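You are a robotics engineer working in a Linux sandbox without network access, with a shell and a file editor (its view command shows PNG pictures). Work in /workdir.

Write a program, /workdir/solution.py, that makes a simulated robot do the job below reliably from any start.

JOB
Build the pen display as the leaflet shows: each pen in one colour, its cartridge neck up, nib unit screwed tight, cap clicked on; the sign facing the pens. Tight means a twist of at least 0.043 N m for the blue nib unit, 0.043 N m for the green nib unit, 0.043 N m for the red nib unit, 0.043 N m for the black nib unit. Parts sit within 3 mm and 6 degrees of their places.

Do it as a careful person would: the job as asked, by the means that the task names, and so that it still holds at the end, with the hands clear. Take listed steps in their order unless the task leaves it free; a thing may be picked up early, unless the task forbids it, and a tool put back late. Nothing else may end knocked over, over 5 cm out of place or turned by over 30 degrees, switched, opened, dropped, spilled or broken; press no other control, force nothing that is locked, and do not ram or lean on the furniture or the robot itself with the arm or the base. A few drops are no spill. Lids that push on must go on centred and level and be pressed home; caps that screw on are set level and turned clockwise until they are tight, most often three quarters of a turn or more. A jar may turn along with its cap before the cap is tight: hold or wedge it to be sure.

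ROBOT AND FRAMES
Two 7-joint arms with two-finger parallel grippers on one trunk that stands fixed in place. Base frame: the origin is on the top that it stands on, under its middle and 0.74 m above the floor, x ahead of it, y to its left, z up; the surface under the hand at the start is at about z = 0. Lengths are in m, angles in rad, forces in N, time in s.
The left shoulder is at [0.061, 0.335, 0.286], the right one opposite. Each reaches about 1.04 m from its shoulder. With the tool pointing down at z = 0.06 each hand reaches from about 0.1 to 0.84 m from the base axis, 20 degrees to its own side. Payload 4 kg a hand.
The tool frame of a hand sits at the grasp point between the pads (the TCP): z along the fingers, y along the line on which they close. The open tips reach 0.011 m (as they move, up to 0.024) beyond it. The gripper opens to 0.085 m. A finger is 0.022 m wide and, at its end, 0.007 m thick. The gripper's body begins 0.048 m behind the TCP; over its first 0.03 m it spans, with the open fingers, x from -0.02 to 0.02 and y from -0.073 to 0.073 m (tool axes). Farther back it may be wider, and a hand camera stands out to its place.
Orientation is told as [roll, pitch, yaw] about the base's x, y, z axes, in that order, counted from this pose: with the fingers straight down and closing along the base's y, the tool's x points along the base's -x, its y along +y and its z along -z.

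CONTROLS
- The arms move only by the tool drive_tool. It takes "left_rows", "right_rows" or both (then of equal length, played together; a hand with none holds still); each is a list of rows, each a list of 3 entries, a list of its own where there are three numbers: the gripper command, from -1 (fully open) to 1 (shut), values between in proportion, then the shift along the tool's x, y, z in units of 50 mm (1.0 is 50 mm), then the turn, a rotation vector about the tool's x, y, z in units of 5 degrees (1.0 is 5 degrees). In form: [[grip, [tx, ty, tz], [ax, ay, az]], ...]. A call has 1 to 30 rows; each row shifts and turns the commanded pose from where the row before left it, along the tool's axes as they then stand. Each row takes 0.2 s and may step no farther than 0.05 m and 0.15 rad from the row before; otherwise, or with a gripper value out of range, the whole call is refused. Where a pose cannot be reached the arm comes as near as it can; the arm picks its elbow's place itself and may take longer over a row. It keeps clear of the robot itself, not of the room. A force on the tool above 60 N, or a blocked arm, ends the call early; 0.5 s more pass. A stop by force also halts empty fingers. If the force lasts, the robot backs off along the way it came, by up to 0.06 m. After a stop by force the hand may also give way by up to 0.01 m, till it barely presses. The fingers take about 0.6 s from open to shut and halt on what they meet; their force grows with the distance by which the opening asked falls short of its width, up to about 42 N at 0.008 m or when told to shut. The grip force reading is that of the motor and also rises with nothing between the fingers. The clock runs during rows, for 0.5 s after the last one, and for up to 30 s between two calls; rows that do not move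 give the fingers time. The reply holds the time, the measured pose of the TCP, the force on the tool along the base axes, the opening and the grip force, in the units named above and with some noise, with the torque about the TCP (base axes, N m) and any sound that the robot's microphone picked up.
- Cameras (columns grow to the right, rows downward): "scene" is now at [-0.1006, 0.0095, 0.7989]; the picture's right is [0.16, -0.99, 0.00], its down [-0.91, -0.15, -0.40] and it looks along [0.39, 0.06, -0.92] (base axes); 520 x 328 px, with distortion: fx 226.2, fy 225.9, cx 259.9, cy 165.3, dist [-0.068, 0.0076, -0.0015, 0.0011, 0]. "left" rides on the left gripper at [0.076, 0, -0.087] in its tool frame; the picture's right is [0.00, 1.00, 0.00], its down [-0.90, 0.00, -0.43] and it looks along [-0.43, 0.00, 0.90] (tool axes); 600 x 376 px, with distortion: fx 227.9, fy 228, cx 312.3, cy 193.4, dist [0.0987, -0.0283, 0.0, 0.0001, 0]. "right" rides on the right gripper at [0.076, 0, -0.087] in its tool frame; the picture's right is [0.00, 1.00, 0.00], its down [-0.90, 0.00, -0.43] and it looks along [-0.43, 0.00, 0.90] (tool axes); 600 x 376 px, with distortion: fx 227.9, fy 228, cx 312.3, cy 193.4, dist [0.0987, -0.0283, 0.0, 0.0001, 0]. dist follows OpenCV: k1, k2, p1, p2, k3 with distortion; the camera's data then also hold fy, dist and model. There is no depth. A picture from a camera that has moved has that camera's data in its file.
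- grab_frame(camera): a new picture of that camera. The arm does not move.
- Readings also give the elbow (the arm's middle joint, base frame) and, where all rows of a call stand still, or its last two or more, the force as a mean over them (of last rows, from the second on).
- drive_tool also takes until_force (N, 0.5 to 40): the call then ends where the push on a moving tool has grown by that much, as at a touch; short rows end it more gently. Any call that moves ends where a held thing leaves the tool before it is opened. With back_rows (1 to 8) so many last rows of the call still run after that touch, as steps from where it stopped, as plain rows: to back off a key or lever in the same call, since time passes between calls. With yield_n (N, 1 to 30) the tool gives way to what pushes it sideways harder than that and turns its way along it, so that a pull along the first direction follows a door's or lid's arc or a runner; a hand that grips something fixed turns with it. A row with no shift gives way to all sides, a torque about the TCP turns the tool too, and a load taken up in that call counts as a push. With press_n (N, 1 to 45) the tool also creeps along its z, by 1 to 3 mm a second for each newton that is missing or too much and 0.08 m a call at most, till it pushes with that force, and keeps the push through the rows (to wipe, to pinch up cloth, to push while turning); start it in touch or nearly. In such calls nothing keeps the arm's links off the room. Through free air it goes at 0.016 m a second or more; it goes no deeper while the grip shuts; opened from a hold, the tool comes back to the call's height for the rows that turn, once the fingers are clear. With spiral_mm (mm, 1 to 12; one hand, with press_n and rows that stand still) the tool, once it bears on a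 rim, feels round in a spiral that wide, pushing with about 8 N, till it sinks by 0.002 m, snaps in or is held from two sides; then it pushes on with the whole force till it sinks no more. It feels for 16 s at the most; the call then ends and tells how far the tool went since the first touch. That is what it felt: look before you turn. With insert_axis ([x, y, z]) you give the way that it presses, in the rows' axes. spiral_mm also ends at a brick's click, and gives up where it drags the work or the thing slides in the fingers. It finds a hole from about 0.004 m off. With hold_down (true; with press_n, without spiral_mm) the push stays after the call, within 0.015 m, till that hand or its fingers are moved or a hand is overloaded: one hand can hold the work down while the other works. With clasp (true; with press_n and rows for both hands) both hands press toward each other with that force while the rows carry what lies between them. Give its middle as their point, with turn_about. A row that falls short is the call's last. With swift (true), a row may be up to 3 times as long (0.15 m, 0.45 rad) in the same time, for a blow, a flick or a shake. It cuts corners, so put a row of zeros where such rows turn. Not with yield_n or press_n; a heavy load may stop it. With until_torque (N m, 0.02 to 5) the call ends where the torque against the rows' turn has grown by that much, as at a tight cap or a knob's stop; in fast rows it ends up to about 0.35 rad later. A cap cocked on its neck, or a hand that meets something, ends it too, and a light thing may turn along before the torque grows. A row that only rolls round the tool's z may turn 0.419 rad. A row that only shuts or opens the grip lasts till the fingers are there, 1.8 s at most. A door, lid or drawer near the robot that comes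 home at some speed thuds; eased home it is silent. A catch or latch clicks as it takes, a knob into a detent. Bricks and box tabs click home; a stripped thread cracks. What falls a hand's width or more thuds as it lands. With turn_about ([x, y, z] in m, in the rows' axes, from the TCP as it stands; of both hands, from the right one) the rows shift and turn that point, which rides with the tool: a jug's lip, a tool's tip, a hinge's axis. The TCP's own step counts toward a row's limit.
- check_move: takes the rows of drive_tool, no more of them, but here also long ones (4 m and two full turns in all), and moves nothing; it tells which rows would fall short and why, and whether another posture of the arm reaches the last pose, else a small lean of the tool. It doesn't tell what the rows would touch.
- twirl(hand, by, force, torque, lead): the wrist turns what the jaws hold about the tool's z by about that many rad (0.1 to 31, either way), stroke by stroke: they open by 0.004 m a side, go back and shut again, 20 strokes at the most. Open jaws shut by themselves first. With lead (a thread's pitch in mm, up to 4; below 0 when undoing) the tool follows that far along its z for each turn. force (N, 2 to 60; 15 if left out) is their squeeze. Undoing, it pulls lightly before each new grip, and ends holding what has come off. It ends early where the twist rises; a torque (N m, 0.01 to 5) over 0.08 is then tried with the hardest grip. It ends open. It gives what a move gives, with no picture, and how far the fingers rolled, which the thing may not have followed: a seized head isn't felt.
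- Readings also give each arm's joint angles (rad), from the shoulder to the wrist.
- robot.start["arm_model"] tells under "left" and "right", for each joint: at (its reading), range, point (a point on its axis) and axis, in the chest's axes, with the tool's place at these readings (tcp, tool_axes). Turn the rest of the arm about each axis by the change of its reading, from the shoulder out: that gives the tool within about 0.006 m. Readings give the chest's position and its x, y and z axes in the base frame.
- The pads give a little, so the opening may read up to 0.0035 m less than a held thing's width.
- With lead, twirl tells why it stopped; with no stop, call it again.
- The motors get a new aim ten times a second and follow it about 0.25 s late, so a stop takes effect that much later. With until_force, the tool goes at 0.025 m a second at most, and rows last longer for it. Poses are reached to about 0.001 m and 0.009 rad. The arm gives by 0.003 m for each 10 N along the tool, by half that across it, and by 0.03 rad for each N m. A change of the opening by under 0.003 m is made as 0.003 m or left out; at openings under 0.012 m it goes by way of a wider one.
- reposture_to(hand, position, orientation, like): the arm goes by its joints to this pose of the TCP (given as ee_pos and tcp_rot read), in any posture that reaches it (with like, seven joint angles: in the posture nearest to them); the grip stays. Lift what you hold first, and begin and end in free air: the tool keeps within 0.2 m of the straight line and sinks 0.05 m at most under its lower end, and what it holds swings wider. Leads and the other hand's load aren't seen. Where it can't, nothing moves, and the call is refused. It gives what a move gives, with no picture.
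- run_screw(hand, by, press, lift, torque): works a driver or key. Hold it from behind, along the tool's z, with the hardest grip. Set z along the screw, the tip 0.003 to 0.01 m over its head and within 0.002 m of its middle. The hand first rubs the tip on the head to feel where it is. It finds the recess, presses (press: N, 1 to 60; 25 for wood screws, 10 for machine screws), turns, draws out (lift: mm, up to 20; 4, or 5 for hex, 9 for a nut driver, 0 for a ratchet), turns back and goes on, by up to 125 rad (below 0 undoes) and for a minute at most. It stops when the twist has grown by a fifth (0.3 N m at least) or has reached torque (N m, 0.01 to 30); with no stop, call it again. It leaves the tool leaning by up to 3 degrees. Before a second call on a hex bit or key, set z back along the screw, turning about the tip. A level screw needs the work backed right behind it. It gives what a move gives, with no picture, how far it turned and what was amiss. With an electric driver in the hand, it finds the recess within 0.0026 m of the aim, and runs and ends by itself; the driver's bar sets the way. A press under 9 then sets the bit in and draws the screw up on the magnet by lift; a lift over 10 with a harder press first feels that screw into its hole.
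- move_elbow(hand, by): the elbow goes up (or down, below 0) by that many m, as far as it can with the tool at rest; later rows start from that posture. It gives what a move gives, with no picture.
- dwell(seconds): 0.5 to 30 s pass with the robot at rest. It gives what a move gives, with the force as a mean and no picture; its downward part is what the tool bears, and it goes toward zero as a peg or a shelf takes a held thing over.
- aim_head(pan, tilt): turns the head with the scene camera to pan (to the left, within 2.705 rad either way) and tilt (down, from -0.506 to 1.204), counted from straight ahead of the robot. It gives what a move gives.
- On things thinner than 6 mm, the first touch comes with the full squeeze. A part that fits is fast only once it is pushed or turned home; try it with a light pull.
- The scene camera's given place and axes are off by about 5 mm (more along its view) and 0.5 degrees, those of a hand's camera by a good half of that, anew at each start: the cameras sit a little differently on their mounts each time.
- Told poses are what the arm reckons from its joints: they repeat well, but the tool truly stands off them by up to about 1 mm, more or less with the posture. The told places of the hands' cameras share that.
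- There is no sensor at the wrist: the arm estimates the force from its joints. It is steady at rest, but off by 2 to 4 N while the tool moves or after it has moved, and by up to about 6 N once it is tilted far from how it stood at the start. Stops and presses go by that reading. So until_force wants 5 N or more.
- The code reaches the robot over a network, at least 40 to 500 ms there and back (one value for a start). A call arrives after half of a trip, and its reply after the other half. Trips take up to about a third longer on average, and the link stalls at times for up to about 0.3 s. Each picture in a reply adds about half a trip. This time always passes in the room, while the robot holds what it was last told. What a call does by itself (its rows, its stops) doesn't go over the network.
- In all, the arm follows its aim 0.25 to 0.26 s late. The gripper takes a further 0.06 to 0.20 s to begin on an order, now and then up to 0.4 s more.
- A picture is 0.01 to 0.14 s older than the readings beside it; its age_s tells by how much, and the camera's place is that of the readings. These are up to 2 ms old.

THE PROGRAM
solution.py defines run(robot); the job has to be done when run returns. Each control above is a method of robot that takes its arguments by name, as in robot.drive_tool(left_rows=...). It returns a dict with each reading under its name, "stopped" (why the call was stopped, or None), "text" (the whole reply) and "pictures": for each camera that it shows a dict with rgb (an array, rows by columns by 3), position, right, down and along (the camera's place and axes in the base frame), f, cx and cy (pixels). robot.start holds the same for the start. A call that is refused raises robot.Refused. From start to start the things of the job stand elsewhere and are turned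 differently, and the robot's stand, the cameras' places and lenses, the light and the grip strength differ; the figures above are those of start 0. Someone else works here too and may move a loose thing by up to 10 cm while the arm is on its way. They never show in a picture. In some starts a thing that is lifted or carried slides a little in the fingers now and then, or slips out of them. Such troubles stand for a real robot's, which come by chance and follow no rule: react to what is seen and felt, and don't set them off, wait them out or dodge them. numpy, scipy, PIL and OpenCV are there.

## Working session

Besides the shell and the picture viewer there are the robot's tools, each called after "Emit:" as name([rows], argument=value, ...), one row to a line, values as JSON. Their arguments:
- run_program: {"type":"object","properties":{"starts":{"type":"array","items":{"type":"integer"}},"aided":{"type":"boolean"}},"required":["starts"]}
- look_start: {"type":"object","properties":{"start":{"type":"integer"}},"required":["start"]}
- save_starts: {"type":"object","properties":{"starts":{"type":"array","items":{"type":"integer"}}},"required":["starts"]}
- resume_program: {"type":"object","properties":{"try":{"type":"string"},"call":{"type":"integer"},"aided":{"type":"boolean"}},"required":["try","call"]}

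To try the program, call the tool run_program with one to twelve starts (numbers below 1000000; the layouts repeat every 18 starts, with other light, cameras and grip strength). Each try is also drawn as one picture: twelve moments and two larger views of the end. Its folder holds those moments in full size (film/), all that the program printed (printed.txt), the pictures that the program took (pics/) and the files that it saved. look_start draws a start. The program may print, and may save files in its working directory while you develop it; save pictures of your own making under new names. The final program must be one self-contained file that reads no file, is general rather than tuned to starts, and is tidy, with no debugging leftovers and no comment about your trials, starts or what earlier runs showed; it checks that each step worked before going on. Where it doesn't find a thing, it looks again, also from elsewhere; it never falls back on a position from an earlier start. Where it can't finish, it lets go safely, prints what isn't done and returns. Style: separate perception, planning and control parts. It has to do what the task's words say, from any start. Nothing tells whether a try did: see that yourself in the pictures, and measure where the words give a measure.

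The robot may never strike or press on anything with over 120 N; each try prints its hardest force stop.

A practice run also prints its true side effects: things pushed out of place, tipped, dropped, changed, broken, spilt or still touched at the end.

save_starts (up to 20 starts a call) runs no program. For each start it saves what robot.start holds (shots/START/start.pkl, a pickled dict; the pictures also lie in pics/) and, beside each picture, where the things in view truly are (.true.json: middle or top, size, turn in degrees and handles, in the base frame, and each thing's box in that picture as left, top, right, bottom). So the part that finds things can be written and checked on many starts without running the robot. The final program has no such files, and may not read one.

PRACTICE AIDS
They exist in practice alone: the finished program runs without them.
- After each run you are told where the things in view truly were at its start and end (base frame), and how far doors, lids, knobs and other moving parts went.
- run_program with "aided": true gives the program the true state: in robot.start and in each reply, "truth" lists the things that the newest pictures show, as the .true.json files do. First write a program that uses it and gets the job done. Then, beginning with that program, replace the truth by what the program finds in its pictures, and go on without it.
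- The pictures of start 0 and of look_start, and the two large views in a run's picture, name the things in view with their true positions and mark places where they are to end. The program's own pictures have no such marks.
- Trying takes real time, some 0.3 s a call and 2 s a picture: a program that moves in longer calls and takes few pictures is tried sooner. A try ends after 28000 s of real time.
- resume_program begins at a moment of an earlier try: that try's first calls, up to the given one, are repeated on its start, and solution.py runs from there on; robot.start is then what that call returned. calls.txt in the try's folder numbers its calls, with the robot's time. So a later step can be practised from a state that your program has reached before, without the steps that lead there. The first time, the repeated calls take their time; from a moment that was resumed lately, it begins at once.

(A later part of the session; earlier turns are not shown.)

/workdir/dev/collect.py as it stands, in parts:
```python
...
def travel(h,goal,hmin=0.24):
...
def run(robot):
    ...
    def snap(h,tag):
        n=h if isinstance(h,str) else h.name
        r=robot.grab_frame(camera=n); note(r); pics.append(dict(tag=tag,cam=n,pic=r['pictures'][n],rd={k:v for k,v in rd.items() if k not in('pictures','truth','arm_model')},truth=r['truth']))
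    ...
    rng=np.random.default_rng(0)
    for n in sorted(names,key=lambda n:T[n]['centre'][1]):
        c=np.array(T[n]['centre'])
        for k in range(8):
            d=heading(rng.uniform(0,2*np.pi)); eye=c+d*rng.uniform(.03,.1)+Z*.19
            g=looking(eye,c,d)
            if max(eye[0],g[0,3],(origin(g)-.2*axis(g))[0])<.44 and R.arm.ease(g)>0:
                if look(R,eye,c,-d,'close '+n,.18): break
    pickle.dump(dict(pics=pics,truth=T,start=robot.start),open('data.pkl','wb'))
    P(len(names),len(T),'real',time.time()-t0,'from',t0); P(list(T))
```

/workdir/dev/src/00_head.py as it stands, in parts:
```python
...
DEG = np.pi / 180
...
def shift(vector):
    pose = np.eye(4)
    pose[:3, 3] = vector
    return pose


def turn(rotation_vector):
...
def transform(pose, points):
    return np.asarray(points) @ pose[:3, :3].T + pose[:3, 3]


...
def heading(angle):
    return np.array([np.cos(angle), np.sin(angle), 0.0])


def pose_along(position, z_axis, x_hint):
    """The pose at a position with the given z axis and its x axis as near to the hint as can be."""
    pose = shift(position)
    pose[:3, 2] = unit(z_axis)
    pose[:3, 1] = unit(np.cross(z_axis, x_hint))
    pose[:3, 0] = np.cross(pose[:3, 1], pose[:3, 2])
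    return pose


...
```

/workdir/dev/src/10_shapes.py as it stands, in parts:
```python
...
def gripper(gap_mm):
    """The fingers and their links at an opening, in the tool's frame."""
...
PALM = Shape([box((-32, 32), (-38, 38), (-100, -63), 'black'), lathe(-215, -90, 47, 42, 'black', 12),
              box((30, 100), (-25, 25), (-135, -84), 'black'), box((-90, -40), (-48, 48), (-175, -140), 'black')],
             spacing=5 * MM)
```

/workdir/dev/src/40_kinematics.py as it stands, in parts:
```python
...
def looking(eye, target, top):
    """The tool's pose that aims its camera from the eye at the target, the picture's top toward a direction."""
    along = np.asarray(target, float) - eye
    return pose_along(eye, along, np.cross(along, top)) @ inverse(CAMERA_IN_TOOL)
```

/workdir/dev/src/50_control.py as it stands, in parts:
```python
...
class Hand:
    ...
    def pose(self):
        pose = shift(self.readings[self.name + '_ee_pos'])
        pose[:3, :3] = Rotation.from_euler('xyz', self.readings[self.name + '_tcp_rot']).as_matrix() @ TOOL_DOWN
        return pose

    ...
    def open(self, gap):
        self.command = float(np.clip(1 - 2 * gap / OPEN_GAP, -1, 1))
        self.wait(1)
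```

Emit:
run_program(starts=[19,2,3,4,5,6,7,8,9,10,11,12], aided=true)

```text
start 19: the program ran to its end; ended at 171 s after 74 calls; force stops 0; side effects: none; picture: runs/011_start19/film.png
truly, at the start (base frame, m): pen stand middle [0.198, 0.124, 0.015], turned 5.0 degrees; blue pen barrel middle [0.235, 0.305, 0.049], turned -90.0 degrees; blue ink cartridge middle [0.183, 0.355, 0.043], turned -90.0 degrees; green pen barrel middle [0.235, 0.405, 0.049], turned -90.0 degrees; green ink cartridge middle [0.183, 0.255, 0.043], turned -90.0 degrees; red pen barrel middle [0.235, 0.255, 0.049], turned -90.0 degrees; red ink cartridge middle [0.183, 0.405, 0.043], turned -90.0 degrees; black pen barrel middle [0.235, 0.355, 0.049], turned -90.0 degrees; black ink cartridge middle [0.183, 0.305, 0.043], turned -90.0 degrees; purple ink bottle middle [0.307, -0.211, 0.041], turned -153.0 degrees; orange ink bottle middle [0.357, -0.099, 0.016], turned 90.0 degrees; pen sign middle [0.293, 0.33, 0.061], turned -90.0 degrees; blue nib unit middle [0.317, -0.301, 0.018], turned 29.0 degrees; blue pen cap middle [0.191, -0.112, 0.021], turned 42.0 degrees; green nib unit middle [0.181, -0.258, 0.018], turned -128.0 degrees; green pen cap middle [0.159, -0.169, 0.021], turned 130.0 degrees
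truly, at the end (base frame, m): pen stand middle [0.198, 0.124, 0.015], turned 5.0 degrees; purple ink bottle middle [0.307, -0.211, 0.041], turned -153.0 degrees; orange ink bottle middle [0.357, -0.099, 0.016], turned 90.0 degrees; blue nib unit middle [0.317, -0.301, 0.018], turned 29.0 degrees; blue pen cap middle [0.191, -0.112, 0.021], turned 42.0 degrees; green nib unit middle [0.181, -0.258, 0.018], turned -128.0 degrees; green pen cap middle [0.159, -0.169, 0.021], turned 130.0 degrees; red nib unit middle [0.271, -0.063, 0.006], turned -127.0 degrees; red pen cap middle [0.275, -0.318, 0.017], turned -41.0 degrees; black nib unit middle [0.135, -0.266, 0.006], turned -161.0 degrees; black pen cap middle [0.271, -0.268, 0.021], turned -113.0 degrees; peg board middle [0.235, -0.2, 0.012], turned -90.0 degrees; pen leaflet middle [0.518, 0.095, 0.133], turned -90.0 degrees; teal t-shirt middle [0.463, -0.336, 0.036], its own corners (two of the hem, then the upper outer ends) [[0.384, -0.34, 0.005], [0.456, -0.332, 0.005], [0.512, -0.434, 0.005], [0.408, -0.259, 0.005]], the middle of its top edge [0.547, -0.358, 0.009], 20% lying open; returns basket middle [0.46, -0.345, 0.02], turned -90.0 degrees

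start 2: the program ran to its end; ended at 172 s after 75 calls; force stops 0; side effects: none; picture: runs/011_start2/film.png
truly, at the start (base frame, m): pen stand middle [0.224, -0.131, 0.015], turned 14.0 degrees; blue pen barrel middle [0.285, 0.105, 0.049], turned -90.0 degrees; green pen barrel middle [0.285, 0.205, 0.049], turned -90.0 degrees; red pen barrel middle [0.285, 0.055, 0.049], turned -90.0 degrees; black pen barrel middle [0.285, 0.155, 0.049], turned -90.0 degrees; purple ink bottle middle [0.346, -0.435, 0.041], turned -80.0 degrees; orange ink bottle middle [0.338, -0.35, 0.041], turned -90.0 degrees; pen sign middle [0.343, 0.13, 0.061], turned -90.0 degrees; blue nib unit middle [0.359, -0.525, 0.006], turned -111.0 degrees; blue pen cap middle [0.285, -0.375, 0.036], turned 90.0 degrees; green nib unit middle [0.374, -0.284, 0.006], turned -65.0 degrees; green pen cap middle [0.306, -0.307, 0.021], turned 62.0 degrees; red pen cap middle [0.227, -0.345, 0.021], turned 44.0 degrees; black pen cap middle [0.242, -0.49, 0.021], turned 84.0 degrees; teal t-shirt middle [0.513, -0.536, 0.036], its own corners (two of the hem, then the upper outer ends) [[0.434, -0.54, 0.005], [0.506, -0.532, 0.005], [0.562, -0.634, 0.005], [0.458, -0.459, 0.005]], the middle of its top edge [0.597, -0.559, 0.009], 20% lying open; pen leaflet middle [0.564, -0.143, 0.133], turned -90.0 degrees
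truly, at the end (base frame, m): pen stand middle [0.224, -0.131, 0.015], turned 14.0 degrees; purple ink bottle middle [0.346, -0.435, 0.041], turned -80.0 degrees; orange ink bottle middle [0.338, -0.35, 0.041], turned -90.0 degrees; blue pen cap middle [0.285, -0.375, 0.036], turned 90.0 degrees; green nib unit middle [0.374, -0.284, 0.006], turned -65.0 degrees; green pen cap middle [0.306, -0.307, 0.021], turned 62.0 degrees; red nib unit middle [0.188, -0.43, 0.01], turned 121.0 degrees; red pen cap middle [0.227, -0.345, 0.021], turned 44.0 degrees; peg board middle [0.285, -0.4, 0.012], turned -90.0 degrees; pen leaflet middle [0.564, -0.143, 0.133], turned -90.0 degrees; teal t-shirt middle [0.513, -0.536, 0.036], its own corners (two of the hem, then the upper outer ends) [[0.434, -0.54, 0.005], [0.506, -0.532, 0.005], [0.562, -0.634, 0.005], [0.458, -0.459, 0.005]], the middle of its top edge [0.597, -0.559, 0.009], 20% lying open; returns basket middle [0.51, -0.545, 0.02], turned -90.0 degrees
truly, parts that move: door lever turns from 0 (shut) to 40 (open) degrees: -0 at the start, -0 to -0 on the way, -0 at the end

start 3: the program ran to its end; ended at 189 s after 76 calls; force stops 0; side effects: none; picture: runs/011_start3/film.png
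truly, at the start (base frame, m): pen stand middle [0.288, -0.171, 0.015], turned -1.0 degrees; blue pen barrel middle [0.335, 0.055, 0.049], turned -90.0 degrees; blue ink cartridge middle [0.283, 0.105, 0.043], turned -90.0 degrees; green pen barrel middle [0.335, 0.155, 0.049], turned -90.0 degrees; green ink cartridge middle [0.283, 0.005, 0.043], turned -90.0 degrees; red pen barrel middle [0.335, 0.005, 0.049], turned -90.0 degrees; red ink cartridge middle [0.283, 0.155, 0.043], turned -90.0 degrees; black pen barrel middle [0.335, 0.105, 0.049], turned -90.0 degrees; black ink cartridge middle [0.283, 0.055, 0.043], turned -90.0 degrees; purple ink bottle middle [0.268, -0.552, 0.041], turned -152.0 degrees; orange ink bottle middle [0.383, -0.365, 0.041], turned -103.0 degrees; pen sign middle [0.393, 0.08, 0.061], turned -90.0 degrees; blue nib unit middle [0.351, -0.313, 0.006], turned -131.0 degrees; blue pen cap middle [0.319, -0.417, 0.021], turned 145.0 degrees; green nib unit middle [0.299, -0.461, 0.018], turned -136.0 degrees; green pen cap middle [0.335, -0.375, 0.036], turned 90.0 degrees
truly, at the end (base frame, m): pen stand middle [0.288, -0.171, 0.015], turned -1.0 degrees; purple ink bottle middle [0.268, -0.552, 0.041], turned -152.0 degrees; orange ink bottle middle [0.383, -0.365, 0.041], turned -103.0 degrees; blue nib unit middle [0.351, -0.313, 0.006], turned -131.0 degrees; blue pen cap middle [0.319, -0.417, 0.021], turned 145.0 degrees; green nib unit middle [0.299, -0.461, 0.018], turned -136.0 degrees; green pen cap middle [0.335, -0.375, 0.036], turned 90.0 degrees; red nib unit middle [0.234, -0.37, 0.011], turned -75.0 degrees; black nib unit middle [0.269, -0.328, 0.011], turned 61.0 degrees; black pen cap middle [0.404, -0.451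, 0.021], turned -163.0 degrees; peg board middle [0.335, -0.45, 0.012], turned -90.0 degrees; pen leaflet middle [0.606, -0.19, 0.133], turned -88.0 degrees; teal t-shirt middle [0.563, -0.586, 0.036], its own corners (two of the hem, then the upper outer ends) [[0.484, -0.59, 0.005], [0.556, -0.582, 0.005], [0.612, -0.684, 0.005], [0.508, -0.509, 0.005]], the middle of its top edge [0.647, -0.609, 0.009], 20% lying open; returns basket middle [0.56, -0.595, 0.02], turned -90.0 degrees

start 4: the program ran to its end; ended at 181 s after 79 calls; force stops 0; side effects: none; picture: runs/011_start4/film.png
truly, at the start (base frame, m): pen stand middle [0.264, -0.15, 0.015], turned -161.0 degrees; blue pen barrel middle [0.342, 0.047, 0.049], turned -92.0 degrees; green pen barrel middle [0.346, 0.147, 0.049], turned -92.0 degrees; red pen barrel middle [0.341, -0.003, 0.049], turned -92.0 degrees; black pen barrel middle [0.344, 0.097, 0.049], turned -92.0 degrees; purple ink bottle middle [0.206, -0.365, 0.016], turned -92.0 degrees; orange ink bottle middle [0.459, -0.356, 0.028], turned -26.0 degrees; pen sign middle [0.401, 0.07, 0.061], turned -92.0 degrees; blue nib unit middle [0.233, -0.462, 0.006], turned -149.0 degrees; blue pen cap middle [0.358, -0.293, 0.009], turned -80.0 degrees; green nib unit middle [0.412, -0.413, 0.018], turned 19.0 degrees; green pen cap middle [0.262, -0.506, 0.021], turned 4.0 degrees; red nib unit middle [0.401, -0.573, 0.006], turned -63.0 degrees; red pen cap middle [0.277, -0.544, 0.021], turned 91.0 degrees; black nib unit middle [0.356, -0.581, 0.006], turned -30.0 degrees; black pen cap middle [0.335, -0.475, 0.036], turned 90.0 degrees
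truly, at the end (base frame, m): pen stand middle [0.264, -0.15, 0.015], turned -161.0 degrees; purple ink bottle middle [0.206, -0.365, 0.016], turned -92.0 degrees; orange ink bottle middle [0.459, -0.356, 0.028], turned -26.0 degrees; blue nib unit middle [0.233, -0.462, 0.006], turned -149.0 degrees; blue pen cap middle [0.358, -0.293, 0.009], turned -80.0 degrees; green nib unit middle [0.412, -0.413, 0.018], turned 19.0 degrees; green pen cap middle [0.262, -0.506, 0.021], turned 4.0 degrees; red nib unit middle [0.401, -0.573, 0.006], turned -63.0 degrees; red pen cap middle [0.277, -0.544, 0.021], turned 91.0 degrees; black nib unit middle [0.356, -0.581, 0.006], turned -30.0 degrees; black pen cap middle [0.335, -0.475, 0.036], turned 90.0 degrees; peg board middle [0.335, -0.45, 0.012], turned -90.0 degrees; pen leaflet middle [0.593, -0.184, 0.133], turned -97.0 degrees; teal t-shirt middle [0.563, -0.586, 0.036], its own corners (two of the hem, then the upper outer ends) [[0.484, -0.59, 0.005], [0.556, -0.582, 0.005], [0.612, -0.684, 0.005], [0.508, -0.509, 0.005]], the middle of its top edge [0.647, -0.609, 0.009], 20% lying open; returns basket middle [0.56, -0.595, 0.02], turned -90.0 degrees

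start 5: the program ran to its end; ended at 192 s after 82 calls; force stops 0; side effects: none; picture: runs/011_start5/film.png
truly, at the start (base frame, m): pen stand middle [0.277, -0.066, 0.015], turned 15.0 degrees; blue pen barrel middle [0.335, 0.155, 0.049], turned -90.0 degrees; blue ink cartridge middle [0.283, 0.205, 0.043], turned -90.0 degrees; green pen barrel middle [0.335, 0.255, 0.049], turned -90.0 degrees; green ink cartridge middle [0.283, 0.105, 0.043], turned -90.0 degrees; red pen barrel middle [0.335, 0.105, 0.049], turned -90.0 degrees; red ink cartridge middle [0.283, 0.255, 0.043], turned -90.0 degrees; black pen barrel middle [0.335, 0.205, 0.049], turned -90.0 degrees; black ink cartridge middle [0.283, 0.155, 0.043], turned -90.0 degrees; purple ink bottle middle [0.388, -0.4, 0.041], turned -90.0 degrees; orange ink bottle middle [0.388, -0.3, 0.041], turned -90.0 degrees; pen sign middle [0.393, 0.18, 0.061], turned -90.0 degrees; blue nib unit middle [0.393, -0.506, 0.006], turned -64.0 degrees; blue pen cap middle [0.301, -0.305, 0.021], turned 72.0 degrees; green nib unit middle [0.242, -0.455, 0.006], turned -112.0 degrees; green pen cap middle [0.373, -0.355, 0.021], turned -69.0 degrees
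truly, at the end (base frame, m): pen stand middle [0.277, -0.066, 0.015], turned 15.0 degrees; purple ink bottle middle [0.388, -0.4, 0.041], turned -90.0 degrees; orange ink bottle middle [0.388, -0.3, 0.041], turned -90.0 degrees; blue pen cap middle [0.301, -0.305, 0.021], turned 72.0 degrees; green pen cap middle [0.373, -0.355, 0.021], turned -69.0 degrees; red nib unit middle [0.255, -0.212, 0.006], turned 139.0 degrees; red pen cap middle [0.407, -0.345, 0.021], turned 175.0 degrees; black nib unit middle [0.365, -0.205, 0.006], turned -127.0 degrees; peg board middle [0.335, -0.35, 0.012], turned -90.0 degrees; pen leaflet middle [0.618, -0.074, 0.133], turned -86.0 degrees; teal t-shirt middle [0.563, -0.486, 0.036], its own corners (two of the hem, then the upper outer ends) [[0.484, -0.49, 0.005], [0.556, -0.482, 0.005], [0.612, -0.584, 0.005], [0.508, -0.409, 0.005]], the middle of its top edge [0.647, -0.509, 0.009], 20% lying open; returns basket middle [0.56, -0.495, 0.02], turned -90.0 degrees

start 6: the program ran to its end; ended at 174 s after 78 calls; force stops 0; side effects: none; picture: runs/011_start6/film.png
truly, at the start (base frame, m): pen stand middle [0.273, -0.141, 0.015], turned -25.0 degrees; blue pen barrel middle [0.335, 0.105, 0.049], turned -90.0 degrees; green pen barrel middle [0.335, 0.205, 0.049], turned -90.0 degrees; red pen barrel middle [0.335, 0.055, 0.049], turned -90.0 degrees; black pen barrel middle [0.335, 0.155, 0.049], turned -90.0 degrees; purple ink bottle middle [0.405, -0.548, 0.016], turned -180.0 degrees; orange ink bottle middle [0.414, -0.327, 0.041], turned -132.0 degrees; pen sign middle [0.393, 0.13, 0.061], turned -90.0 degrees; blue nib unit middle [0.364, -0.359, 0.018], turned 103.0 degrees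; blue pen cap middle [0.386, -0.402, 0.021], turned -45.0 degrees; green nib unit middle [0.218, -0.426, 0.006], turned -20.0 degrees; green pen cap middle [0.387, -0.256, 0.009], turned -151.0 degrees; red nib unit middle [0.305, -0.432, 0.018], turned 133.0 degrees; red pen cap middle [0.251, -0.519, 0.009], turned -97.0 degrees; black nib unit middle [0.3, -0.339, 0.018], turned -37.0 degrees; black pen cap middle [0.237, -0.32, 0.009], turned 174.0 degrees
truly, at the end (base frame, m): pen stand middle [0.273, -0.141, 0.015], turned -25.0 degrees; red pen barrel middle [0.335, 0.055, 0.049], turned -90.0 degrees; orange ink bottle middle [0.414, -0.327, 0.041], turned -132.0 degrees; blue nib unit middle [0.364, -0.359, 0.018], turned 103.0 degrees; blue pen cap middle [0.386, -0.402, 0.021], turned -45.0 degrees; green pen cap middle [0.387, -0.256, 0.009], turned -151.0 degrees; black nib unit middle [0.3, -0.339, 0.018], turned -37.0 degrees; peg board middle [0.335, -0.4, 0.012], turned -90.0 degrees; pen leaflet middle [0.609, -0.102, 0.133], turned -90.0 degrees; teal t-shirt middle [0.563, -0.536, 0.036], its own corners (two of the hem, then the upper outer ends) [[0.484, -0.54, 0.005], [0.556, -0.532, 0.005], [0.612, -0.634, 0.005], [0.508, -0.459, 0.005]], the middle of its top edge [0.647, -0.559, 0.009], 20% lying open; returns basket middle [0.56, -0.545, 0.02], turned -90.0 degrees; barrel rack middle [0.335, 0.13, 0.012], turned -90.0 degrees

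start 7: the program ran to its end; ended at 186 s after 80 calls; force stops 0; side effects: none; picture: runs/011_start7/film.png
truly, at the start (base frame, m): pen stand middle [0.337, -0.124, 0.015], turned 149.0 degrees; blue pen barrel middle [0.335, 0.105, 0.049], turned -90.0 degrees; green pen barrel middle [0.335, 0.205, 0.049], turned -90.0 degrees; red pen barrel middle [0.335, 0.055, 0.049], turned -90.0 degrees; black pen barrel middle [0.335, 0.155, 0.049], turned -90.0 degrees; purple ink bottle middle [0.388, -0.45, 0.041], turned -90.0 degrees; orange ink bottle middle [0.383, -0.503, 0.041], turned -154.0 degrees; pen sign middle [0.393, 0.13, 0.061], turned -90.0 degrees; blue nib unit middle [0.399, -0.311, 0.018], turned 34.0 degrees; blue pen cap middle [0.384, -0.346, 0.021], turned -3.0 degrees; green nib unit middle [0.396, -0.399, 0.018], turned -18.0 degrees; green pen cap middle [0.225, -0.45, 0.009], turned -178.0 degrees; red nib unit middle [0.332, -0.514, 0.014], turned -94.0 degrees; black nib unit middle [0.286, -0.504, 0.018], turned -91.0 degrees; black pen cap middle [0.361, -0.308, 0.021], turned 5.0 degrees; pen leaflet middle [0.614, -0.13, 0.133], turned -88.0 degrees
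truly, at the end (base frame, m): pen stand middle [0.337, -0.124, 0.015], turned 149.0 degrees; purple ink bottle middle [0.388, -0.45, 0.041], turned -90.0 degrees; blue nib unit middle [0.399, -0.311, 0.018], turned 34.0 degrees; blue pen cap middle [0.384, -0.346, 0.021], turned -3.0 degrees; green nib unit middle [0.396, -0.399, 0.018], turned -18.0 degrees; black pen cap middle [0.361, -0.308, 0.021], turned 5.0 degrees; peg board middle [0.335, -0.4, 0.012], turned -90.0 degrees; pen leaflet middle [0.614, -0.13, 0.133], turned -88.0 degrees; teal t-shirt middle [0.563, -0.535, 0.036], its own corners (two of the hem, then the upper outer ends) [[0.484, -0.54, 0.005], [0.556, -0.532, 0.005], [0.613, -0.634, 0.005], [0.508, -0.459, 0.005]], the middle of its top edge [0.647, -0.558, 0.009], 20% lying open; returns basket middle [0.56, -0.545, 0.02], turned -90.0 degrees

start 8: the program ran to its end; ended at 187 s after 78 calls; force stops 0; side effects: none; picture: runs/011_start8/film.png
truly, at the start (base frame, m): pen stand middle [0.319, -0.027, 0.015], turned 25.0 degrees; blue pen barrel middle [0.335, 0.205, 0.049], turned -90.0 degrees; blue ink cartridge middle [0.283, 0.255, 0.043], turned -90.0 degrees; green pen barrel middle [0.335, 0.305, 0.049], turned -90.0 degrees; green ink cartridge middle [0.283, 0.155, 0.043], turned -90.0 degrees; red pen barrel middle [0.335, 0.155, 0.049], turned -90.0 degrees; red ink cartridge middle [0.283, 0.305, 0.043], turned -90.0 degrees; black pen barrel middle [0.335, 0.255, 0.049], turned -90.0 degrees; black ink cartridge middle [0.283, 0.205, 0.043], turned -90.0 degrees; purple ink bottle middle [0.405, -0.459, 0.016], turned 1.0 degrees; orange ink bottle middle [0.464, -0.263, 0.016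], turned 91.0 degrees; pen sign middle [0.393, 0.23, 0.061], turned -90.0 degrees; blue nib unit middle [0.233, -0.346, 0.006], turned -42.0 degrees; blue pen cap middle [0.303, -0.276, 0.021], turned -23.0 degrees; green nib unit middle [0.338, -0.177, 0.012], turned 138.0 degrees; green pen cap middle [0.384, -0.321, 0.021], turned 87.0 degrees
truly, at the end (base frame, m): pen stand middle [0.319, -0.027, 0.015], turned 25.0 degrees; orange ink bottle middle [0.464, -0.263, 0.016], turned 91.0 degrees; blue pen cap middle [0.303, -0.276, 0.021], turned -23.0 degrees; green nib unit middle [0.338, -0.177, 0.012], turned 138.0 degrees; green pen cap middle [0.384, -0.321, 0.021], turned 87.0 degrees; red nib unit middle [0.283, -0.164, 0.006], turned 133.0 degrees; red pen cap middle [0.286, -0.443, 0.009], turned 50.0 degrees; black nib unit middle [0.236, -0.287, 0.006], turned 169.0 degrees; black pen cap middle [0.239, -0.186, 0.009], turned 161.0 degrees; peg board middle [0.335, -0.3, 0.012], turned -90.0 degrees; returns basket middle [0.56, -0.445, 0.02], turned -90.0 degrees

start 9: the program ran to its end; ended at 178 s after 79 calls; force stops 0; side effects: none; picture: runs/011_start9/film.png
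truly, at the start (base frame, m): pen stand middle [0.25, 0.027, 0.015], turned 26.0 degrees; blue pen barrel middle [0.294, 0.249, 0.049], turned -94.0 degrees; blue ink cartridge middle [0.245, 0.303, 0.043], turned -94.0 degrees; green pen barrel middle [0.301, 0.348, 0.049], turned -94.0 degrees; red pen barrel middle [0.29, 0.199, 0.049], turned -94.0 degrees; red ink cartridge middle [0.249, 0.352, 0.043], turned -94.0 degrees; black pen barrel middle [0.297, 0.299, 0.049], turned -94.0 degrees; purple ink bottle middle [0.345, -0.232, 0.041], turned -28.0 degrees; orange ink bottle middle [0.359, -0.148, 0.041], turned -156.0 degrees; pen sign middle [0.353, 0.269, 0.061], turned -94.0 degrees; blue nib unit middle [0.174, -0.247, 0.006], turned 128.0 degrees; blue pen cap middle [0.268, -0.33, 0.021], turned -175.0 degrees; green nib unit middle [0.385, -0.289, 0.006], turned 12.0 degrees; green pen cap middle [0.152, -0.299, 0.009], turned -11.0 degrees; red nib unit middle [0.316, -0.281, 0.018], turned -120.0 degrees; red pen cap middle [0.245, -0.199, 0.021], turned 59.0 degrees
truly, at the end (base frame, m): pen stand middle [0.25, 0.027, 0.015], turned 26.0 degrees; purple ink bottle middle [0.345, -0.232, 0.041], turned -28.0 degrees; orange ink bottle middle [0.359, -0.148, 0.041], turned -156.0 degrees; blue nib unit middle [0.174, -0.247, 0.006], turned 128.0 degrees; blue pen cap middle [0.268, -0.33, 0.021], turned -175.0 degrees; green nib unit middle [0.385, -0.289, 0.006], turned 12.0 degrees; green pen cap middle [0.152, -0.299, 0.009], turned -11.0 degrees; red pen cap middle [0.245, -0.199, 0.021], turned 59.0 degrees; black nib unit middle [0.348, -0.323, 0.018], turned -14.0 degrees; black pen cap middle [0.21, -0.157, 0.021], turned 108.0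 degrees; peg board middle [0.285, -0.25, 0.012], turned -90.0 degrees; pen leaflet middle [0.561, 0.002, 0.133], turned -92.0 degrees; teal t-shirt middle [0.513, -0.386, 0.036], its own corners (two of the hem, then the upper outer ends) [[0.434, -0.39, 0.005], [0.506, -0.382, 0.005], [0.562, -0.484, 0.005], [0.458, -0.309, 0.005]], the middle of its top edge [0.597, -0.408, 0.009], 20% lying open; returns basket middle [0.51, -0.395, 0.02], turned -90.0 degrees

start 10: the program ran to its end; ended at 180 s after 82 calls; force stops 0; side effects: none; picture: runs/011_start10/film.png
truly, at the start (base frame, m): pen stand middle [0.345, -0.144, 0.015], turned -1.0 degrees; blue pen barrel middle [0.335, 0.155, 0.049], turned -90.0 degrees; green pen barrel middle [0.335, 0.255, 0.049], turned -90.0 degrees; red pen barrel middle [0.335, 0.105, 0.049], turned -90.0 degrees; black pen barrel middle [0.335, 0.205, 0.049], turned -90.0 degrees; purple ink bottle middle [0.376, -0.51, 0.016], turned 1.0 degrees; orange ink bottle middle [0.398, -0.323, 0.041], turned 23.0 degrees; pen sign middle [0.393, 0.18, 0.061], turned -90.0 degrees; blue nib unit middle [0.27, -0.483, 0.006], turned 59.0 degrees; blue pen cap middle [0.33, -0.346, 0.021], turned -142.0 degrees; green nib unit middle [0.29, -0.232, 0.014], turned 110.0 degrees; green pen cap middle [0.31, -0.301, 0.021], turned -121.0 degrees; red nib unit middle [0.426, -0.22, 0.006], turned -121.0 degrees; red pen cap middle [0.299, -0.392, 0.021], turned -97.0 degrees; black nib unit middle [0.317, -0.457, 0.016], turned -132.0 degrees; black pen cap middle [0.374, -0.275, 0.021], turned -112.0 degrees
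truly, at the end (base frame, m): pen stand middle [0.345, -0.144, 0.015], turned -1.0 degrees; orange ink bottle middle [0.398, -0.323, 0.041], turned 23.0 degrees; green nib unit middle [0.29, -0.232, 0.014], turned 110.0 degrees; green pen cap middle [0.31, -0.301, 0.021], turned -121.0 degrees; red nib unit middle [0.426, -0.22, 0.006], turned -121.0 degrees; black pen cap middle [0.374, -0.275, 0.021], turned -112.0 degrees; peg board middle [0.333, -0.347, 0.012], turned -92.0 degrees; pen leaflet middle [0.613, -0.067, 0.133], turned -88.0 degrees; teal t-shirt middle [0.563, -0.486, 0.036], its own corners (two of the hem, then the upper outer ends) [[0.484, -0.49, 0.005], [0.556, -0.482, 0.005], [0.612, -0.584, 0.005], [0.508, -0.409, 0.005]], the middle of its top edge [0.647, -0.509, 0.009], 20% lying open; returns basket middle [0.56, -0.495, 0.02], turned -90.0 degrees; barrel rack middle [0.335, 0.18, 0.012], turned -90.0 degrees

start 11: the program ran to its end; ended at 181 s after 81 calls; force stops 0; side effects: none; picture: runs/011_start11/film.png
truly, at the start (base frame, m): pen stand middle [0.316, -0.116, 0.015], turned 170.0 degrees; blue pen barrel middle [0.335, 0.105, 0.049], turned -90.0 degrees; green pen barrel middle [0.335, 0.205, 0.049], turned -90.0 degrees; red pen barrel middle [0.335, 0.055, 0.049], turned -90.0 degrees; black pen barrel middle [0.335, 0.155, 0.049], turned -90.0 degrees; purple ink bottle middle [0.371, -0.461, 0.041], turned 45.0 degrees; orange ink bottle middle [0.406, -0.389, 0.041], turned -128.0 degrees; pen sign middle [0.393, 0.13, 0.061], turned -90.0 degrees; blue nib unit middle [0.301, -0.357, 0.018], turned -98.0 degrees; blue pen cap middle [0.356, -0.253, 0.009], turned 115.0 degrees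; green nib unit middle [0.237, -0.329, 0.006], turned -176.0 degrees; green pen cap middle [0.286, -0.394, 0.021], turned -94.0 degrees; red nib unit middle [0.238, -0.426, 0.006], turned -163.0 degrees; red pen cap middle [0.313, -0.262, 0.009], turned 26.0 degrees; black nib unit middle [0.247, -0.374, 0.014], turned -123.0 degrees; black pen cap middle [0.453, -0.31, 0.009], turned 143.0 degrees
truly, at the end (base frame, m): pen stand middle [0.316, -0.116, 0.015], turned 170.0 degrees; red pen barrel middle [0.335, 0.055, 0.049], turned -90.0 degrees; purple ink bottle middle [0.371, -0.461, 0.041], turned 45.0 degrees; orange ink bottle middle [0.406, -0.389, 0.041], turned -128.0 degrees; blue nib unit middle [0.301, -0.357, 0.018], turned -98.0 degrees; blue pen cap middle [0.356, -0.253, 0.009], turned 115.0 degrees; green nib unit middle [0.237, -0.329, 0.006], turned -176.0 degrees; green pen cap middle [0.286, -0.394, 0.021], turned -94.0 degrees; red pen cap middle [0.313, -0.262, 0.009], turned 26.0 degrees; black pen cap middle [0.453, -0.31, 0.009], turned 143.0 degrees; peg board middle [0.335, -0.4, 0.012], turned -90.0 degrees; pen leaflet middle [0.599, -0.137, 0.133], turned -81.0 degrees; teal t-shirt middle [0.563, -0.536, 0.036], its own corners (two of the hem, then the upper outer ends) [[0.484, -0.54, 0.005], [0.556, -0.532, 0.005], [0.612, -0.634, 0.005], [0.508, -0.459, 0.005]], the middle of its top edge [0.647, -0.559, 0.009], 20% lying open; returns basket middle [0.56, -0.545, 0.02], turned -90.0 degrees; barrel rack middle [0.335, 0.13, 0.012], turned -90.0 degrees

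start 12: the program ran to its end; ended at 213 s after 80 calls; force stops 0; side effects: none; picture: runs/011_start12/film.png
truly, at the start (base frame, m): pen stand middle [0.302, 0.043, 0.015], turned 166.0 degrees; blue pen barrel middle [0.337, 0.295, 0.049], turned -91.0 degrees; blue ink cartridge middle [0.286, 0.346, 0.043], turned -91.0 degrees; green pen barrel middle [0.339, 0.395, 0.049], turned -91.0 degrees; red pen barrel middle [0.336, 0.245, 0.049], turned -91.0 degrees; black pen barrel middle [0.338, 0.345, 0.049], turned -91.0 degrees; purple ink bottle middle [0.287, -0.247, 0.041], turned 96.0 degrees; orange ink bottle middle [0.368, -0.169, 0.041], turned -126.0 degrees; pen sign middle [0.396, 0.319, 0.061], turned -91.0 degrees; blue nib unit middle [0.247, -0.185, 0.014], turned -133.0 degrees; blue pen cap middle [0.317, -0.196, 0.021], turned 179.0 degrees; green nib unit middle [0.45, -0.118, 0.006], turned -151.0 degrees; green pen cap middle [0.321, -0.085, 0.017], turned 119.0 degrees; red nib unit middle [0.26, -0.325, 0.006], turned -113.0 degrees; red pen cap middle [0.334, -0.321, 0.015], turned -149.0 degrees; black nib unit middle [0.377, -0.107, 0.018], turned 69.0 degrees
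truly, at the end (base frame, m): pen stand middle [0.302, 0.043, 0.015], turned 166.0 degrees; purple ink bottle middle [0.351, -0.251, 0.041], turned 107.0 degrees; orange ink bottle middle [0.368, -0.169, 0.041], turned -126.0 degrees; blue nib unit middle [0.247, -0.185, 0.014], turned -133.0 degrees; blue pen cap middle [0.317, -0.196, 0.021], turned 179.0 degrees; green nib unit middle [0.45, -0.118, 0.006], turned -151.0 degrees; green pen cap middle [0.321, -0.085, 0.017], turned 119.0 degrees; red nib unit middle [0.26, -0.325, 0.006], turned -113.0 degrees; red pen cap middle [0.334, -0.321, 0.015], turned -149.0 degrees; black nib unit middle [0.377, -0.107, 0.018], turned 70.0 degrees; black pen cap middle [0.267, -0.138, 0.021], turned -180.0 degrees; peg board middle [0.335, -0.2, 0.012], turned -90.0 degrees; pen leaflet middle [0.586, 0.041, 0.133], turned -91.0 degrees; teal t-shirt middle [0.563, -0.335, 0.036], its own corners (two of the hem, then the upper outer ends) [[0.484, -0.34, 0.005], [0.556, -0.332, 0.005], [0.612, -0.434, 0.005], [0.508, -0.259, 0.005]], the middle of its top edge [0.647, -0.358, 0.009], 20% lying open; returns basket middle [0.56, -0.345, 0.02], turned -90.0 degrees; barrel rack middle [0.338, 0.32, 0.012], turned -91.0 degrees
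```

```bash
cd /workdir; for d in runs/011_start*; do echo $d $(grep -c "no route" $d/log.txt) $(grep -c elbow $d/log.txt) $(tail -2 $d/log.txt | head -1); done
python - <<'EOF'
s=open('dev/collect.py').read()
s=s.replace("    pickle.dump(dict(pics","""    if abs(S[1]-T0[0])<9:
        C=np.array([.33,-.17,.26])
        for gap,yaw in ((0.085,0),(0.03,0),(0,0),(0,90),(0,-90),(0,45)):
            travel(R,pose_along(C,-Z,heading(yaw*DEG)),.26); R.open(gap)
            if (gap,yaw)==(0.085,0): travel(L,looking(C+[0,.3,.07],C+[0,0,.07],Z),.26)
            snap(L,'gripper')
    pickle.dump(dict(pics""").replace("T0[0]","0")
open('dev/collect2.py','w').write(s)
EOF
cat dev/src/00_head.py dev/src/10_shapes.py dev/src/40_kinematics.py dev/src/50_control.py dev/collect2.py > solution.py
```

```text
runs/011_start10 0 2 10 26 real 137.03481435775757 from 1798425734.5910547
runs/011_start11 0 2 10 26 real 137.9182550907135 from 1798425748.1156514
runs/011_start12 1 4 10 28 real 156.9998550415039 from 1798425736.332073
runs/011_start19 0 3 10 27 real 128.82124185562134 from 1798425763.1650803
runs/011_start2 0 0 10 27 real 130.56430792808533 from 1798425748.80742
runs/011_start3 0 1 10 26 real 138.55765748023987 from 1798425749.9224405
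runs/011_start4 0 4 10 26 real 137.25937676429749 from 1798425764.2585096
runs/011_start5 0 2 10 25 real 144.8485951423645 from 1798425762.9117315
runs/011_start6 0 1 10 26 real 130.62219953536987 from 1798425762.7795746
runs/011_start7 1 3 10 26 real 139.75508499145508 from 1798425735.0110805
runs/011_start8 0 2 10 25 real 139.5481312274933 from 1798425748.2850409
runs/011_start9 0 2 10 27 real 137.33975553512573 from 1798425735.3382273
```

Emit:
run_program(starts=[13,14,15,16,17], aided=true)

```text
start 13: the program ran to its end; ended at 214 s after 90 calls; force stops 0; side effects: none; picture: runs/012_start13/film.png
truly, at the start (base frame, m): pen stand middle [0.231, -0.163, 0.015], turned 3.0 degrees; blue pen barrel middle [0.285, 0.055, 0.049], turned -90.0 degrees; blue ink cartridge middle [0.233, 0.105, 0.043], turned -90.0 degrees; green pen barrel middle [0.285, 0.155, 0.049], turned -90.0 degrees; green ink cartridge middle [0.233, 0.005, 0.043], turned -90.0 degrees; red pen barrel middle [0.285, 0.005, 0.049], turned -90.0 degrees; red ink cartridge middle [0.233, 0.155, 0.043], turned -90.0 degrees; black pen barrel middle [0.285, 0.105, 0.049], turned -90.0 degrees; black ink cartridge middle [0.233, 0.055, 0.043], turned -90.0 degrees; purple ink bottle middle [0.209, -0.407, 0.041], turned 126.0 degrees; pen sign middle [0.343, 0.08, 0.061], turned -90.0 degrees; blue nib unit middle [0.299, -0.59, 0.006], turned -73.0 degrees; blue pen cap middle [0.345, -0.482, 0.021], turned -100.0 degrees; green nib unit middle [0.259, -0.583, 0.006], turned -43.0 degrees; green pen cap middle [0.257, -0.418, 0.021], turned 155.0 degrees; red nib unit middle [0.246, -0.291, 0.006], turned 77.0 degrees
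truly, at the end (base frame, m): pen stand middle [0.231, -0.163, 0.015], turned 3.0 degrees; purple ink bottle middle [0.209, -0.407, 0.041], turned 126.0 degrees; orange ink bottle middle [0.148, -0.536, 0.016], turned -89.0 degrees; blue nib unit middle [0.299, -0.59, 0.006], turned -73.0 degrees; blue pen cap middle [0.345, -0.482, 0.021], turned -100.0 degrees; green nib unit middle [0.259, -0.583, 0.006], turned -43.0 degrees; green pen cap middle [0.257, -0.418, 0.021], turned 155.0 degrees; red nib unit middle [0.246, -0.291, 0.006], turned 77.0 degrees; red pen cap middle [0.337, -0.399, 0.021], turned 161.0 degrees; black nib unit middle [0.198, -0.472, 0.006], turned 10.0 degrees; black pen cap middle [0.351, -0.548, 0.021], turned -106.0 degrees; peg board middle [0.285, -0.45, 0.012], turned -90.0 degrees; barrel rack middle [0.285, 0.08, 0.012], turned -90.0 degrees; pen leaflet middle [0.56, -0.189, 0.133], turned -89.0 degrees; teal t-shirt middle [0.513, -0.586, 0.036], its own corners (two of the hem, then the upper outer ends) [[0.434, -0.59, 0.005], [0.506, -0.582, 0.005], [0.563, -0.684, 0.005], [0.458, -0.509, 0.005]], the middle of its top edge [0.597, -0.608, 0.009], 20% lying open; returns basket middle [0.51, -0.595, 0.02], turned -90.0 degrees

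start 14: the program ran to its end; ended at 225 s after 99 calls; force stops 0; side effects: none; picture: runs/012_start14/film.png
truly, at the start (base frame, m): pen stand middle [0.335, -0.135, 0.015], turned -90.0 degrees; blue pen barrel middle [0.335, 0.105, 0.049], turned -90.0 degrees; blue ink cartridge middle [0.283, 0.155, 0.043], turned -90.0 degrees; green pen barrel middle [0.335, 0.205, 0.049], turned -90.0 degrees; green ink cartridge middle [0.283, 0.055, 0.043], turned -90.0 degrees; red pen barrel middle [0.335, 0.055, 0.049], turned -90.0 degrees; red ink cartridge middle [0.283, 0.205, 0.043], turned -90.0 degrees; black pen barrel middle [0.335, 0.155, 0.049], turned -90.0 degrees; black ink cartridge middle [0.283, 0.105, 0.043], turned -90.0 degrees; purple ink bottle middle [0.412, -0.444, 0.041], turned -84.0 degrees; orange ink bottle middle [0.471, -0.314, 0.016], turned -87.0 degrees; pen sign middle [0.393, 0.13, 0.061], turned -90.0 degrees; blue nib unit middle [0.348, -0.415, 0.018], turned -19.0 degrees; blue pen cap middle [0.273, -0.385, 0.021], turned 33.0 degrees; green nib unit middle [0.423, -0.36, 0.014], turned 19.0 degrees; green pen cap middle [0.353, -0.522, 0.016], turned -123.0 degrees
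truly, at the end (base frame, m): pen stand middle [0.359, -0.116, 0.015], turned -89.0 degrees; green ink cartridge middle [0.283, 0.055, 0.043], turned -90.0 degrees; purple ink bottle middle [0.412, -0.444, 0.041], turned -84.0 degrees; orange ink bottle middle [0.471, -0.314, 0.016], turned -87.0 degrees; blue nib unit middle [0.348, -0.415, 0.018], turned -19.0 degrees; blue pen cap middle [0.273, -0.385, 0.021], turned 33.0 degrees; green nib unit middle [0.423, -0.36, 0.014], turned 19.0 degrees; green pen cap middle [0.353, -0.522, 0.016], turned -123.0 degrees; red nib unit middle [0.41, -0.495, 0.018], turned 79.0 degrees; red pen cap middle [0.267, -0.264, 0.009], turned 60.0 degrees; black nib unit middle [0.379, -0.269, 0.006], turned 76.0 degrees; black pen cap middle [0.283, -0.538, 0.009], turned 149.0 degrees; barrel rack middle [0.335, 0.13, 0.012], turned -90.0 degrees; pen leaflet middle [0.624, -0.108, 0.133], turned -92.0 degrees; peg board middle [0.335, -0.4, 0.012], turned -90.0 degrees

start 15: the program ran to its end; ended at 191 s after 93 calls; force stops 0; side effects: none; picture: runs/012_start15/film.png
truly, at the start (base frame, m): pen stand middle [0.25, -0.044, 0.015], turned 8.0 degrees; blue pen barrel middle [0.285, 0.205, 0.049], turned -90.0 degrees; green pen barrel middle [0.285, 0.305, 0.049], turned -90.0 degrees; red pen barrel middle [0.285, 0.155, 0.049], turned -90.0 degrees; black pen barrel middle [0.285, 0.255, 0.049], turned -90.0 degrees; purple ink bottle middle [0.331, -0.308, 0.041], turned 21.0 degrees; orange ink bottle middle [0.409, -0.215, 0.016], turned 92.0 degrees; pen sign middle [0.343, 0.23, 0.061], turned -90.0 degrees; blue nib unit middle [0.321, -0.4, 0.018], turned -50.0 degrees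; blue pen cap middle [0.258, -0.343, 0.021], turned -12.0 degrees; green nib unit middle [0.182, -0.32, 0.006], turned -178.0 degrees; green pen cap middle [0.265, -0.177, 0.009], turned 83.0 degrees; red nib unit middle [0.226, -0.303, 0.018], turned 158.0 degrees; red pen cap middle [0.275, -0.396, 0.021], turned 117.0 degrees; black nib unit middle [0.264, -0.272, 0.019], turned -72.0 degrees; black pen cap middle [0.305, -0.36, 0.021], turned -2.0 degrees
truly, at the end (base frame, m): pen stand middle [0.25, -0.044, 0.015], turned 8.0 degrees; purple ink bottle middle [0.331, -0.308, 0.041], turned 21.0 degrees; orange ink bottle middle [0.409, -0.215, 0.016], turned 92.0 degrees; blue nib unit middle [0.321, -0.4, 0.018], turned -50.0 degrees; blue pen cap middle [0.258, -0.343, 0.021], turned -12.0 degrees; green nib unit middle [0.182, -0.32, 0.006], turned -178.0 degrees; green pen cap middle [0.265, -0.177, 0.009], turned 83.0 degrees; red pen cap middle [0.275, -0.396, 0.021], turned 117.0 degrees; black nib unit middle [0.264, -0.272, 0.019], turned -72.0 degrees; black pen cap middle [0.305, -0.36, 0.021], turned -2.0 degrees; peg board middle [0.285, -0.3, 0.012], turned -90.0 degrees; pen leaflet middle [0.554, -0.058, 0.133], turned -96.0 degrees; barrel rack middle [0.285, 0.23, 0.012], turned -90.0 degrees; teal t-shirt middle [0.513, -0.436, 0.036], its own corners (two of the hem, then the upper outer ends) [[0.434, -0.44, 0.005], [0.506, -0.432, 0.005], [0.563, -0.534, 0.005], [0.458, -0.359, 0.005]], the middle of its top edge [0.597, -0.458, 0.009], 20% lying open; returns basket middle [0.51, -0.445, 0.02], turned -90.0 degrees

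start 16: the program ran to its end; ended at 233 s after 103 calls; force stops 0; side effects: none; picture: runs/012_start16/film.png
truly, at the start (base frame, m): pen stand middle [0.391, -0.122, 0.015], turned -101.0 degrees; blue pen barrel middle [0.335, 0.105, 0.049], turned -90.0 degrees; blue ink cartridge middle [0.283, 0.155, 0.043], turned -90.0 degrees; green pen barrel middle [0.335, 0.205, 0.049], turned -90.0 degrees; green ink cartridge middle [0.283, 0.055, 0.043], turned -90.0 degrees; red pen barrel middle [0.335, 0.055, 0.049], turned -90.0 degrees; red ink cartridge middle [0.283, 0.205, 0.043], turned -90.0 degrees; black pen barrel middle [0.335, 0.155, 0.049], turned -90.0 degrees; black ink cartridge middle [0.283, 0.105, 0.043], turned -90.0 degrees; purple ink bottle middle [0.388, -0.45, 0.041], turned -90.0 degrees; orange ink bottle middle [0.455, -0.36, 0.016], turned 90.0 degrees; pen sign middle [0.393, 0.13, 0.061], turned -90.0 degrees; blue nib unit middle [0.259, -0.529, 0.006], turned -64.0 degrees; blue pen cap middle [0.348, -0.31, 0.021], turned -86.0 degrees; green nib unit middle [0.292, -0.358, 0.018], turned 117.0 degrees; green pen cap middle [0.427, -0.31, 0.016], turned -27.0 degrees
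truly, at the end (base frame, m): pen stand middle [0.391, -0.122, 0.015], turned -101.0 degrees; green ink cartridge middle [0.283, 0.055, 0.043], turned -90.0 degrees; purple ink bottle middle [0.388, -0.45, 0.041], turned -90.0 degrees; orange ink bottle middle [0.455, -0.36, 0.016], turned 90.0 degrees; blue nib unit middle [0.259, -0.529, 0.006], turned -64.0 degrees; blue pen cap middle [0.348, -0.31, 0.021], turned -86.0 degrees; green nib unit middle [0.292, -0.358, 0.018], turned 117.0 degrees; green pen cap middle [0.427, -0.31, 0.016], turned -27.0 degrees; red nib unit middle [0.354, -0.515, 0.006], turned 97.0 degrees; red pen cap middle [0.406, -0.406, 0.021], turned 16.0 degrees; black nib unit middle [0.395, -0.311, 0.018], turned 29.0 degrees; black pen cap middle [0.299, -0.27, 0.009], turned -96.0 degrees; barrel rack middle [0.335, 0.13, 0.012], turned -90.0 degrees; pen leaflet middle [0.611, -0.106, 0.133], turned -89.0 degrees; peg board middle [0.335, -0.4, 0.012], turned -90.0 degrees

start 17: the program ran to its end; ended at 244 s after 101 calls; force stops 0; side effects: none; picture: runs/012_start17/film.png
truly, at the start (base frame, m): pen stand middle [0.303, -0.137, 0.015], turned -36.0 degrees; blue pen barrel middle [0.335, 0.105, 0.049], turned -90.0 degrees; blue ink cartridge middle [0.283, 0.155, 0.043], turned -90.0 degrees; green pen barrel middle [0.335, 0.205, 0.049], turned -90.0 degrees; green ink cartridge middle [0.283, 0.055, 0.043], turned -90.0 degrees; red pen barrel middle [0.335, 0.055, 0.049], turned -90.0 degrees; red ink cartridge middle [0.283, 0.205, 0.043], turned -90.0 degrees; black pen barrel middle [0.335, 0.155, 0.049], turned -90.0 degrees; black ink cartridge middle [0.283, 0.105, 0.043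], turned -90.0 degrees; purple ink bottle middle [0.388, -0.45, 0.041], turned -90.0 degrees; orange ink bottle middle [0.388, -0.35, 0.041], turned -90.0 degrees; pen sign middle [0.393, 0.13, 0.061], turned -90.0 degrees; blue nib unit middle [0.368, -0.501, 0.018], turned 169.0 degrees; blue pen cap middle [0.404, -0.308, 0.021], turned -125.0 degrees; green nib unit middle [0.262, -0.318, 0.018], turned 48.0 degrees; green pen cap middle [0.296, -0.537, 0.009], turned 88.0 degrees
truly, at the end (base frame, m): pen stand middle [0.303, -0.137, 0.015], turned -36.0 degrees; green ink cartridge middle [0.283, 0.055, 0.043], turned -90.0 degrees; red pen barrel middle [0.335, 0.055, 0.049], turned -90.0 degrees; purple ink bottle middle [0.388, -0.45, 0.041], turned -90.0 degrees; orange ink bottle middle [0.388, -0.35, 0.041], turned -90.0 degrees; blue nib unit middle [0.368, -0.501, 0.018], turned 169.0 degrees; blue pen cap middle [0.404, -0.308, 0.021], turned -125.0 degrees; green nib unit middle [0.262, -0.318, 0.018], turned 48.0 degrees; green pen cap middle [0.296, -0.537, 0.009], turned 88.0 degrees; red nib unit middle [0.332, -0.412, 0.018], turned -40.0 degrees; red pen cap middle [0.372, -0.399, 0.021], turned -174.0 degrees; black nib unit middle [0.311, -0.461, 0.018], turned 0.0 degrees; black pen cap middle [0.316, -0.277, 0.009], turned 82.0 degrees; barrel rack middle [0.335, 0.13, 0.012], turned -90.0 degrees; pen leaflet middle [0.585, -0.114, 0.133], turned -83.0 degrees; peg board middle [0.335, -0.4, 0.012], turned -90.0 degrees
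```

```bash
cd /workdir; cat > dev/lib.py <<'EOF'
import glob,pickle,time,sys,os
import numpy as np, cv2
np.set_printoptions(suppress=True,precision=2,linewidth=170)
for _f in sorted(glob.glob('/workdir/dev/src/*.py')):
    exec(compile(open(_f).read(),_f,'exec'))
STARTS=[0,1,19]+list(range(2,18))
def load(s): return pickle.load(open(sorted(glob.glob(f'/workdir/runs/*_start{s}/data.pkl'))[-1],'rb'))
def tpose(t):
    """true pose, origin at the middle"""
    a=(t['yaw']-90)*DEG; ti=t['tilt']*DEG
    if t['tilt']==0: return shift(t['centre'])@turn(Z*t['yaw']*DEG)
    return pose_along(t['centre'],heading(a)*np.sin(ti)+Z*np.cos(ti),heading(a+np.pi/2))
def rdpose(rd,h):
    p=shift(rd[h+'_ee_pos']); p[:3,:3]=Rotation.from_euler('xyz',rd[h+'_tcp_rot']).as_matrix()@np.diag([-1.,1,-1]); return p
def rawproj(p,P):
    q=(P-p['position'])@np.c_[p['right'],p['down'],p['along']]; x=q[...,:2]/q[...,2:]; r2=(x*x).sum(-1,keepdims=True)
    return x*(1+p['dist'][0]*r2+p['dist'][1]*r2*r2)*p['f']+[p['cx'],p['cy']]
def sheet(ims,cols,name='a'):
    H=max(i.shape[0] for i in ims);W=max(i.shape[1] for i in ims)
    ims=[np.pad(i,((0,H-i.shape[0]),(0,W-i.shape[1]),(0,0))) for i in ims]
    while len(ims)%cols: ims.append(np.zeros_like(ims[0]))
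    cv2.imwrite(f'/workdir/pics/{name}.png',np.vstack([np.hstack(ims[i:i+cols]) for i in range(0,len(ims),cols)])[:,:,::-1])
def label(im,t):
    im=np.ascontiguousarray(im); cv2.putText(im,str(t),(3,12),0,0.42,(255,255,0),1); return im
EOF
cat > /tmp/a.py <<'EOF'
exec(open('/workdir/dev/lib.py').read())
ims=[]
for s in STARTS:
    if s==1: continue
    d=load(s); T=tpose(d['truth']['pen leaflet']); p=[p for p in d['pics'] if p['tag']=='leaflet'][0]['pic']
    u,v=np.meshgrid(np.linspace(-.22,.22,400),np.linspace(.9,-.04,260))
    Pw=transform(T,np.stack([u,-.0965+v*.193,-.1325+v*.265],-1)); uv=rawproj(p,Pw).astype(np.float32)
    ims.append(label(cv2.remap(p['rgb'],uv[...,0],uv[...,1],cv2.INTER_CUBIC),s))
sheet(ims,4,'a')
d=load(17); ims=[]
for p in d['pics']:
    if p['tag']!='gripper': continue
    im=cv2.resize(p['pic']['rgb'],None,fx=3,fy=3,interpolation=cv2.INTER_CUBIC); im=(255*(im/255.)**.6).astype(np.uint8); T=rdpose(p['rd'],'right')
    for sh in (gripper(round(p['rd']['right_finger_gap']*1000)),PALM):
        for pc in sh.pieces:
            uv=(rawproj(p['pic'],transform(T,pc.corners))+.5)*3-.5
            cv2.polylines(im,[cv2.convexHull(uv.astype(np.int32))],True,(255,0,0),1)
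    ims.append(im[200:830,680:1200])
sheet(ims,3,'b')
EOF
python /tmp/a.py
```

```text
(no output)
```

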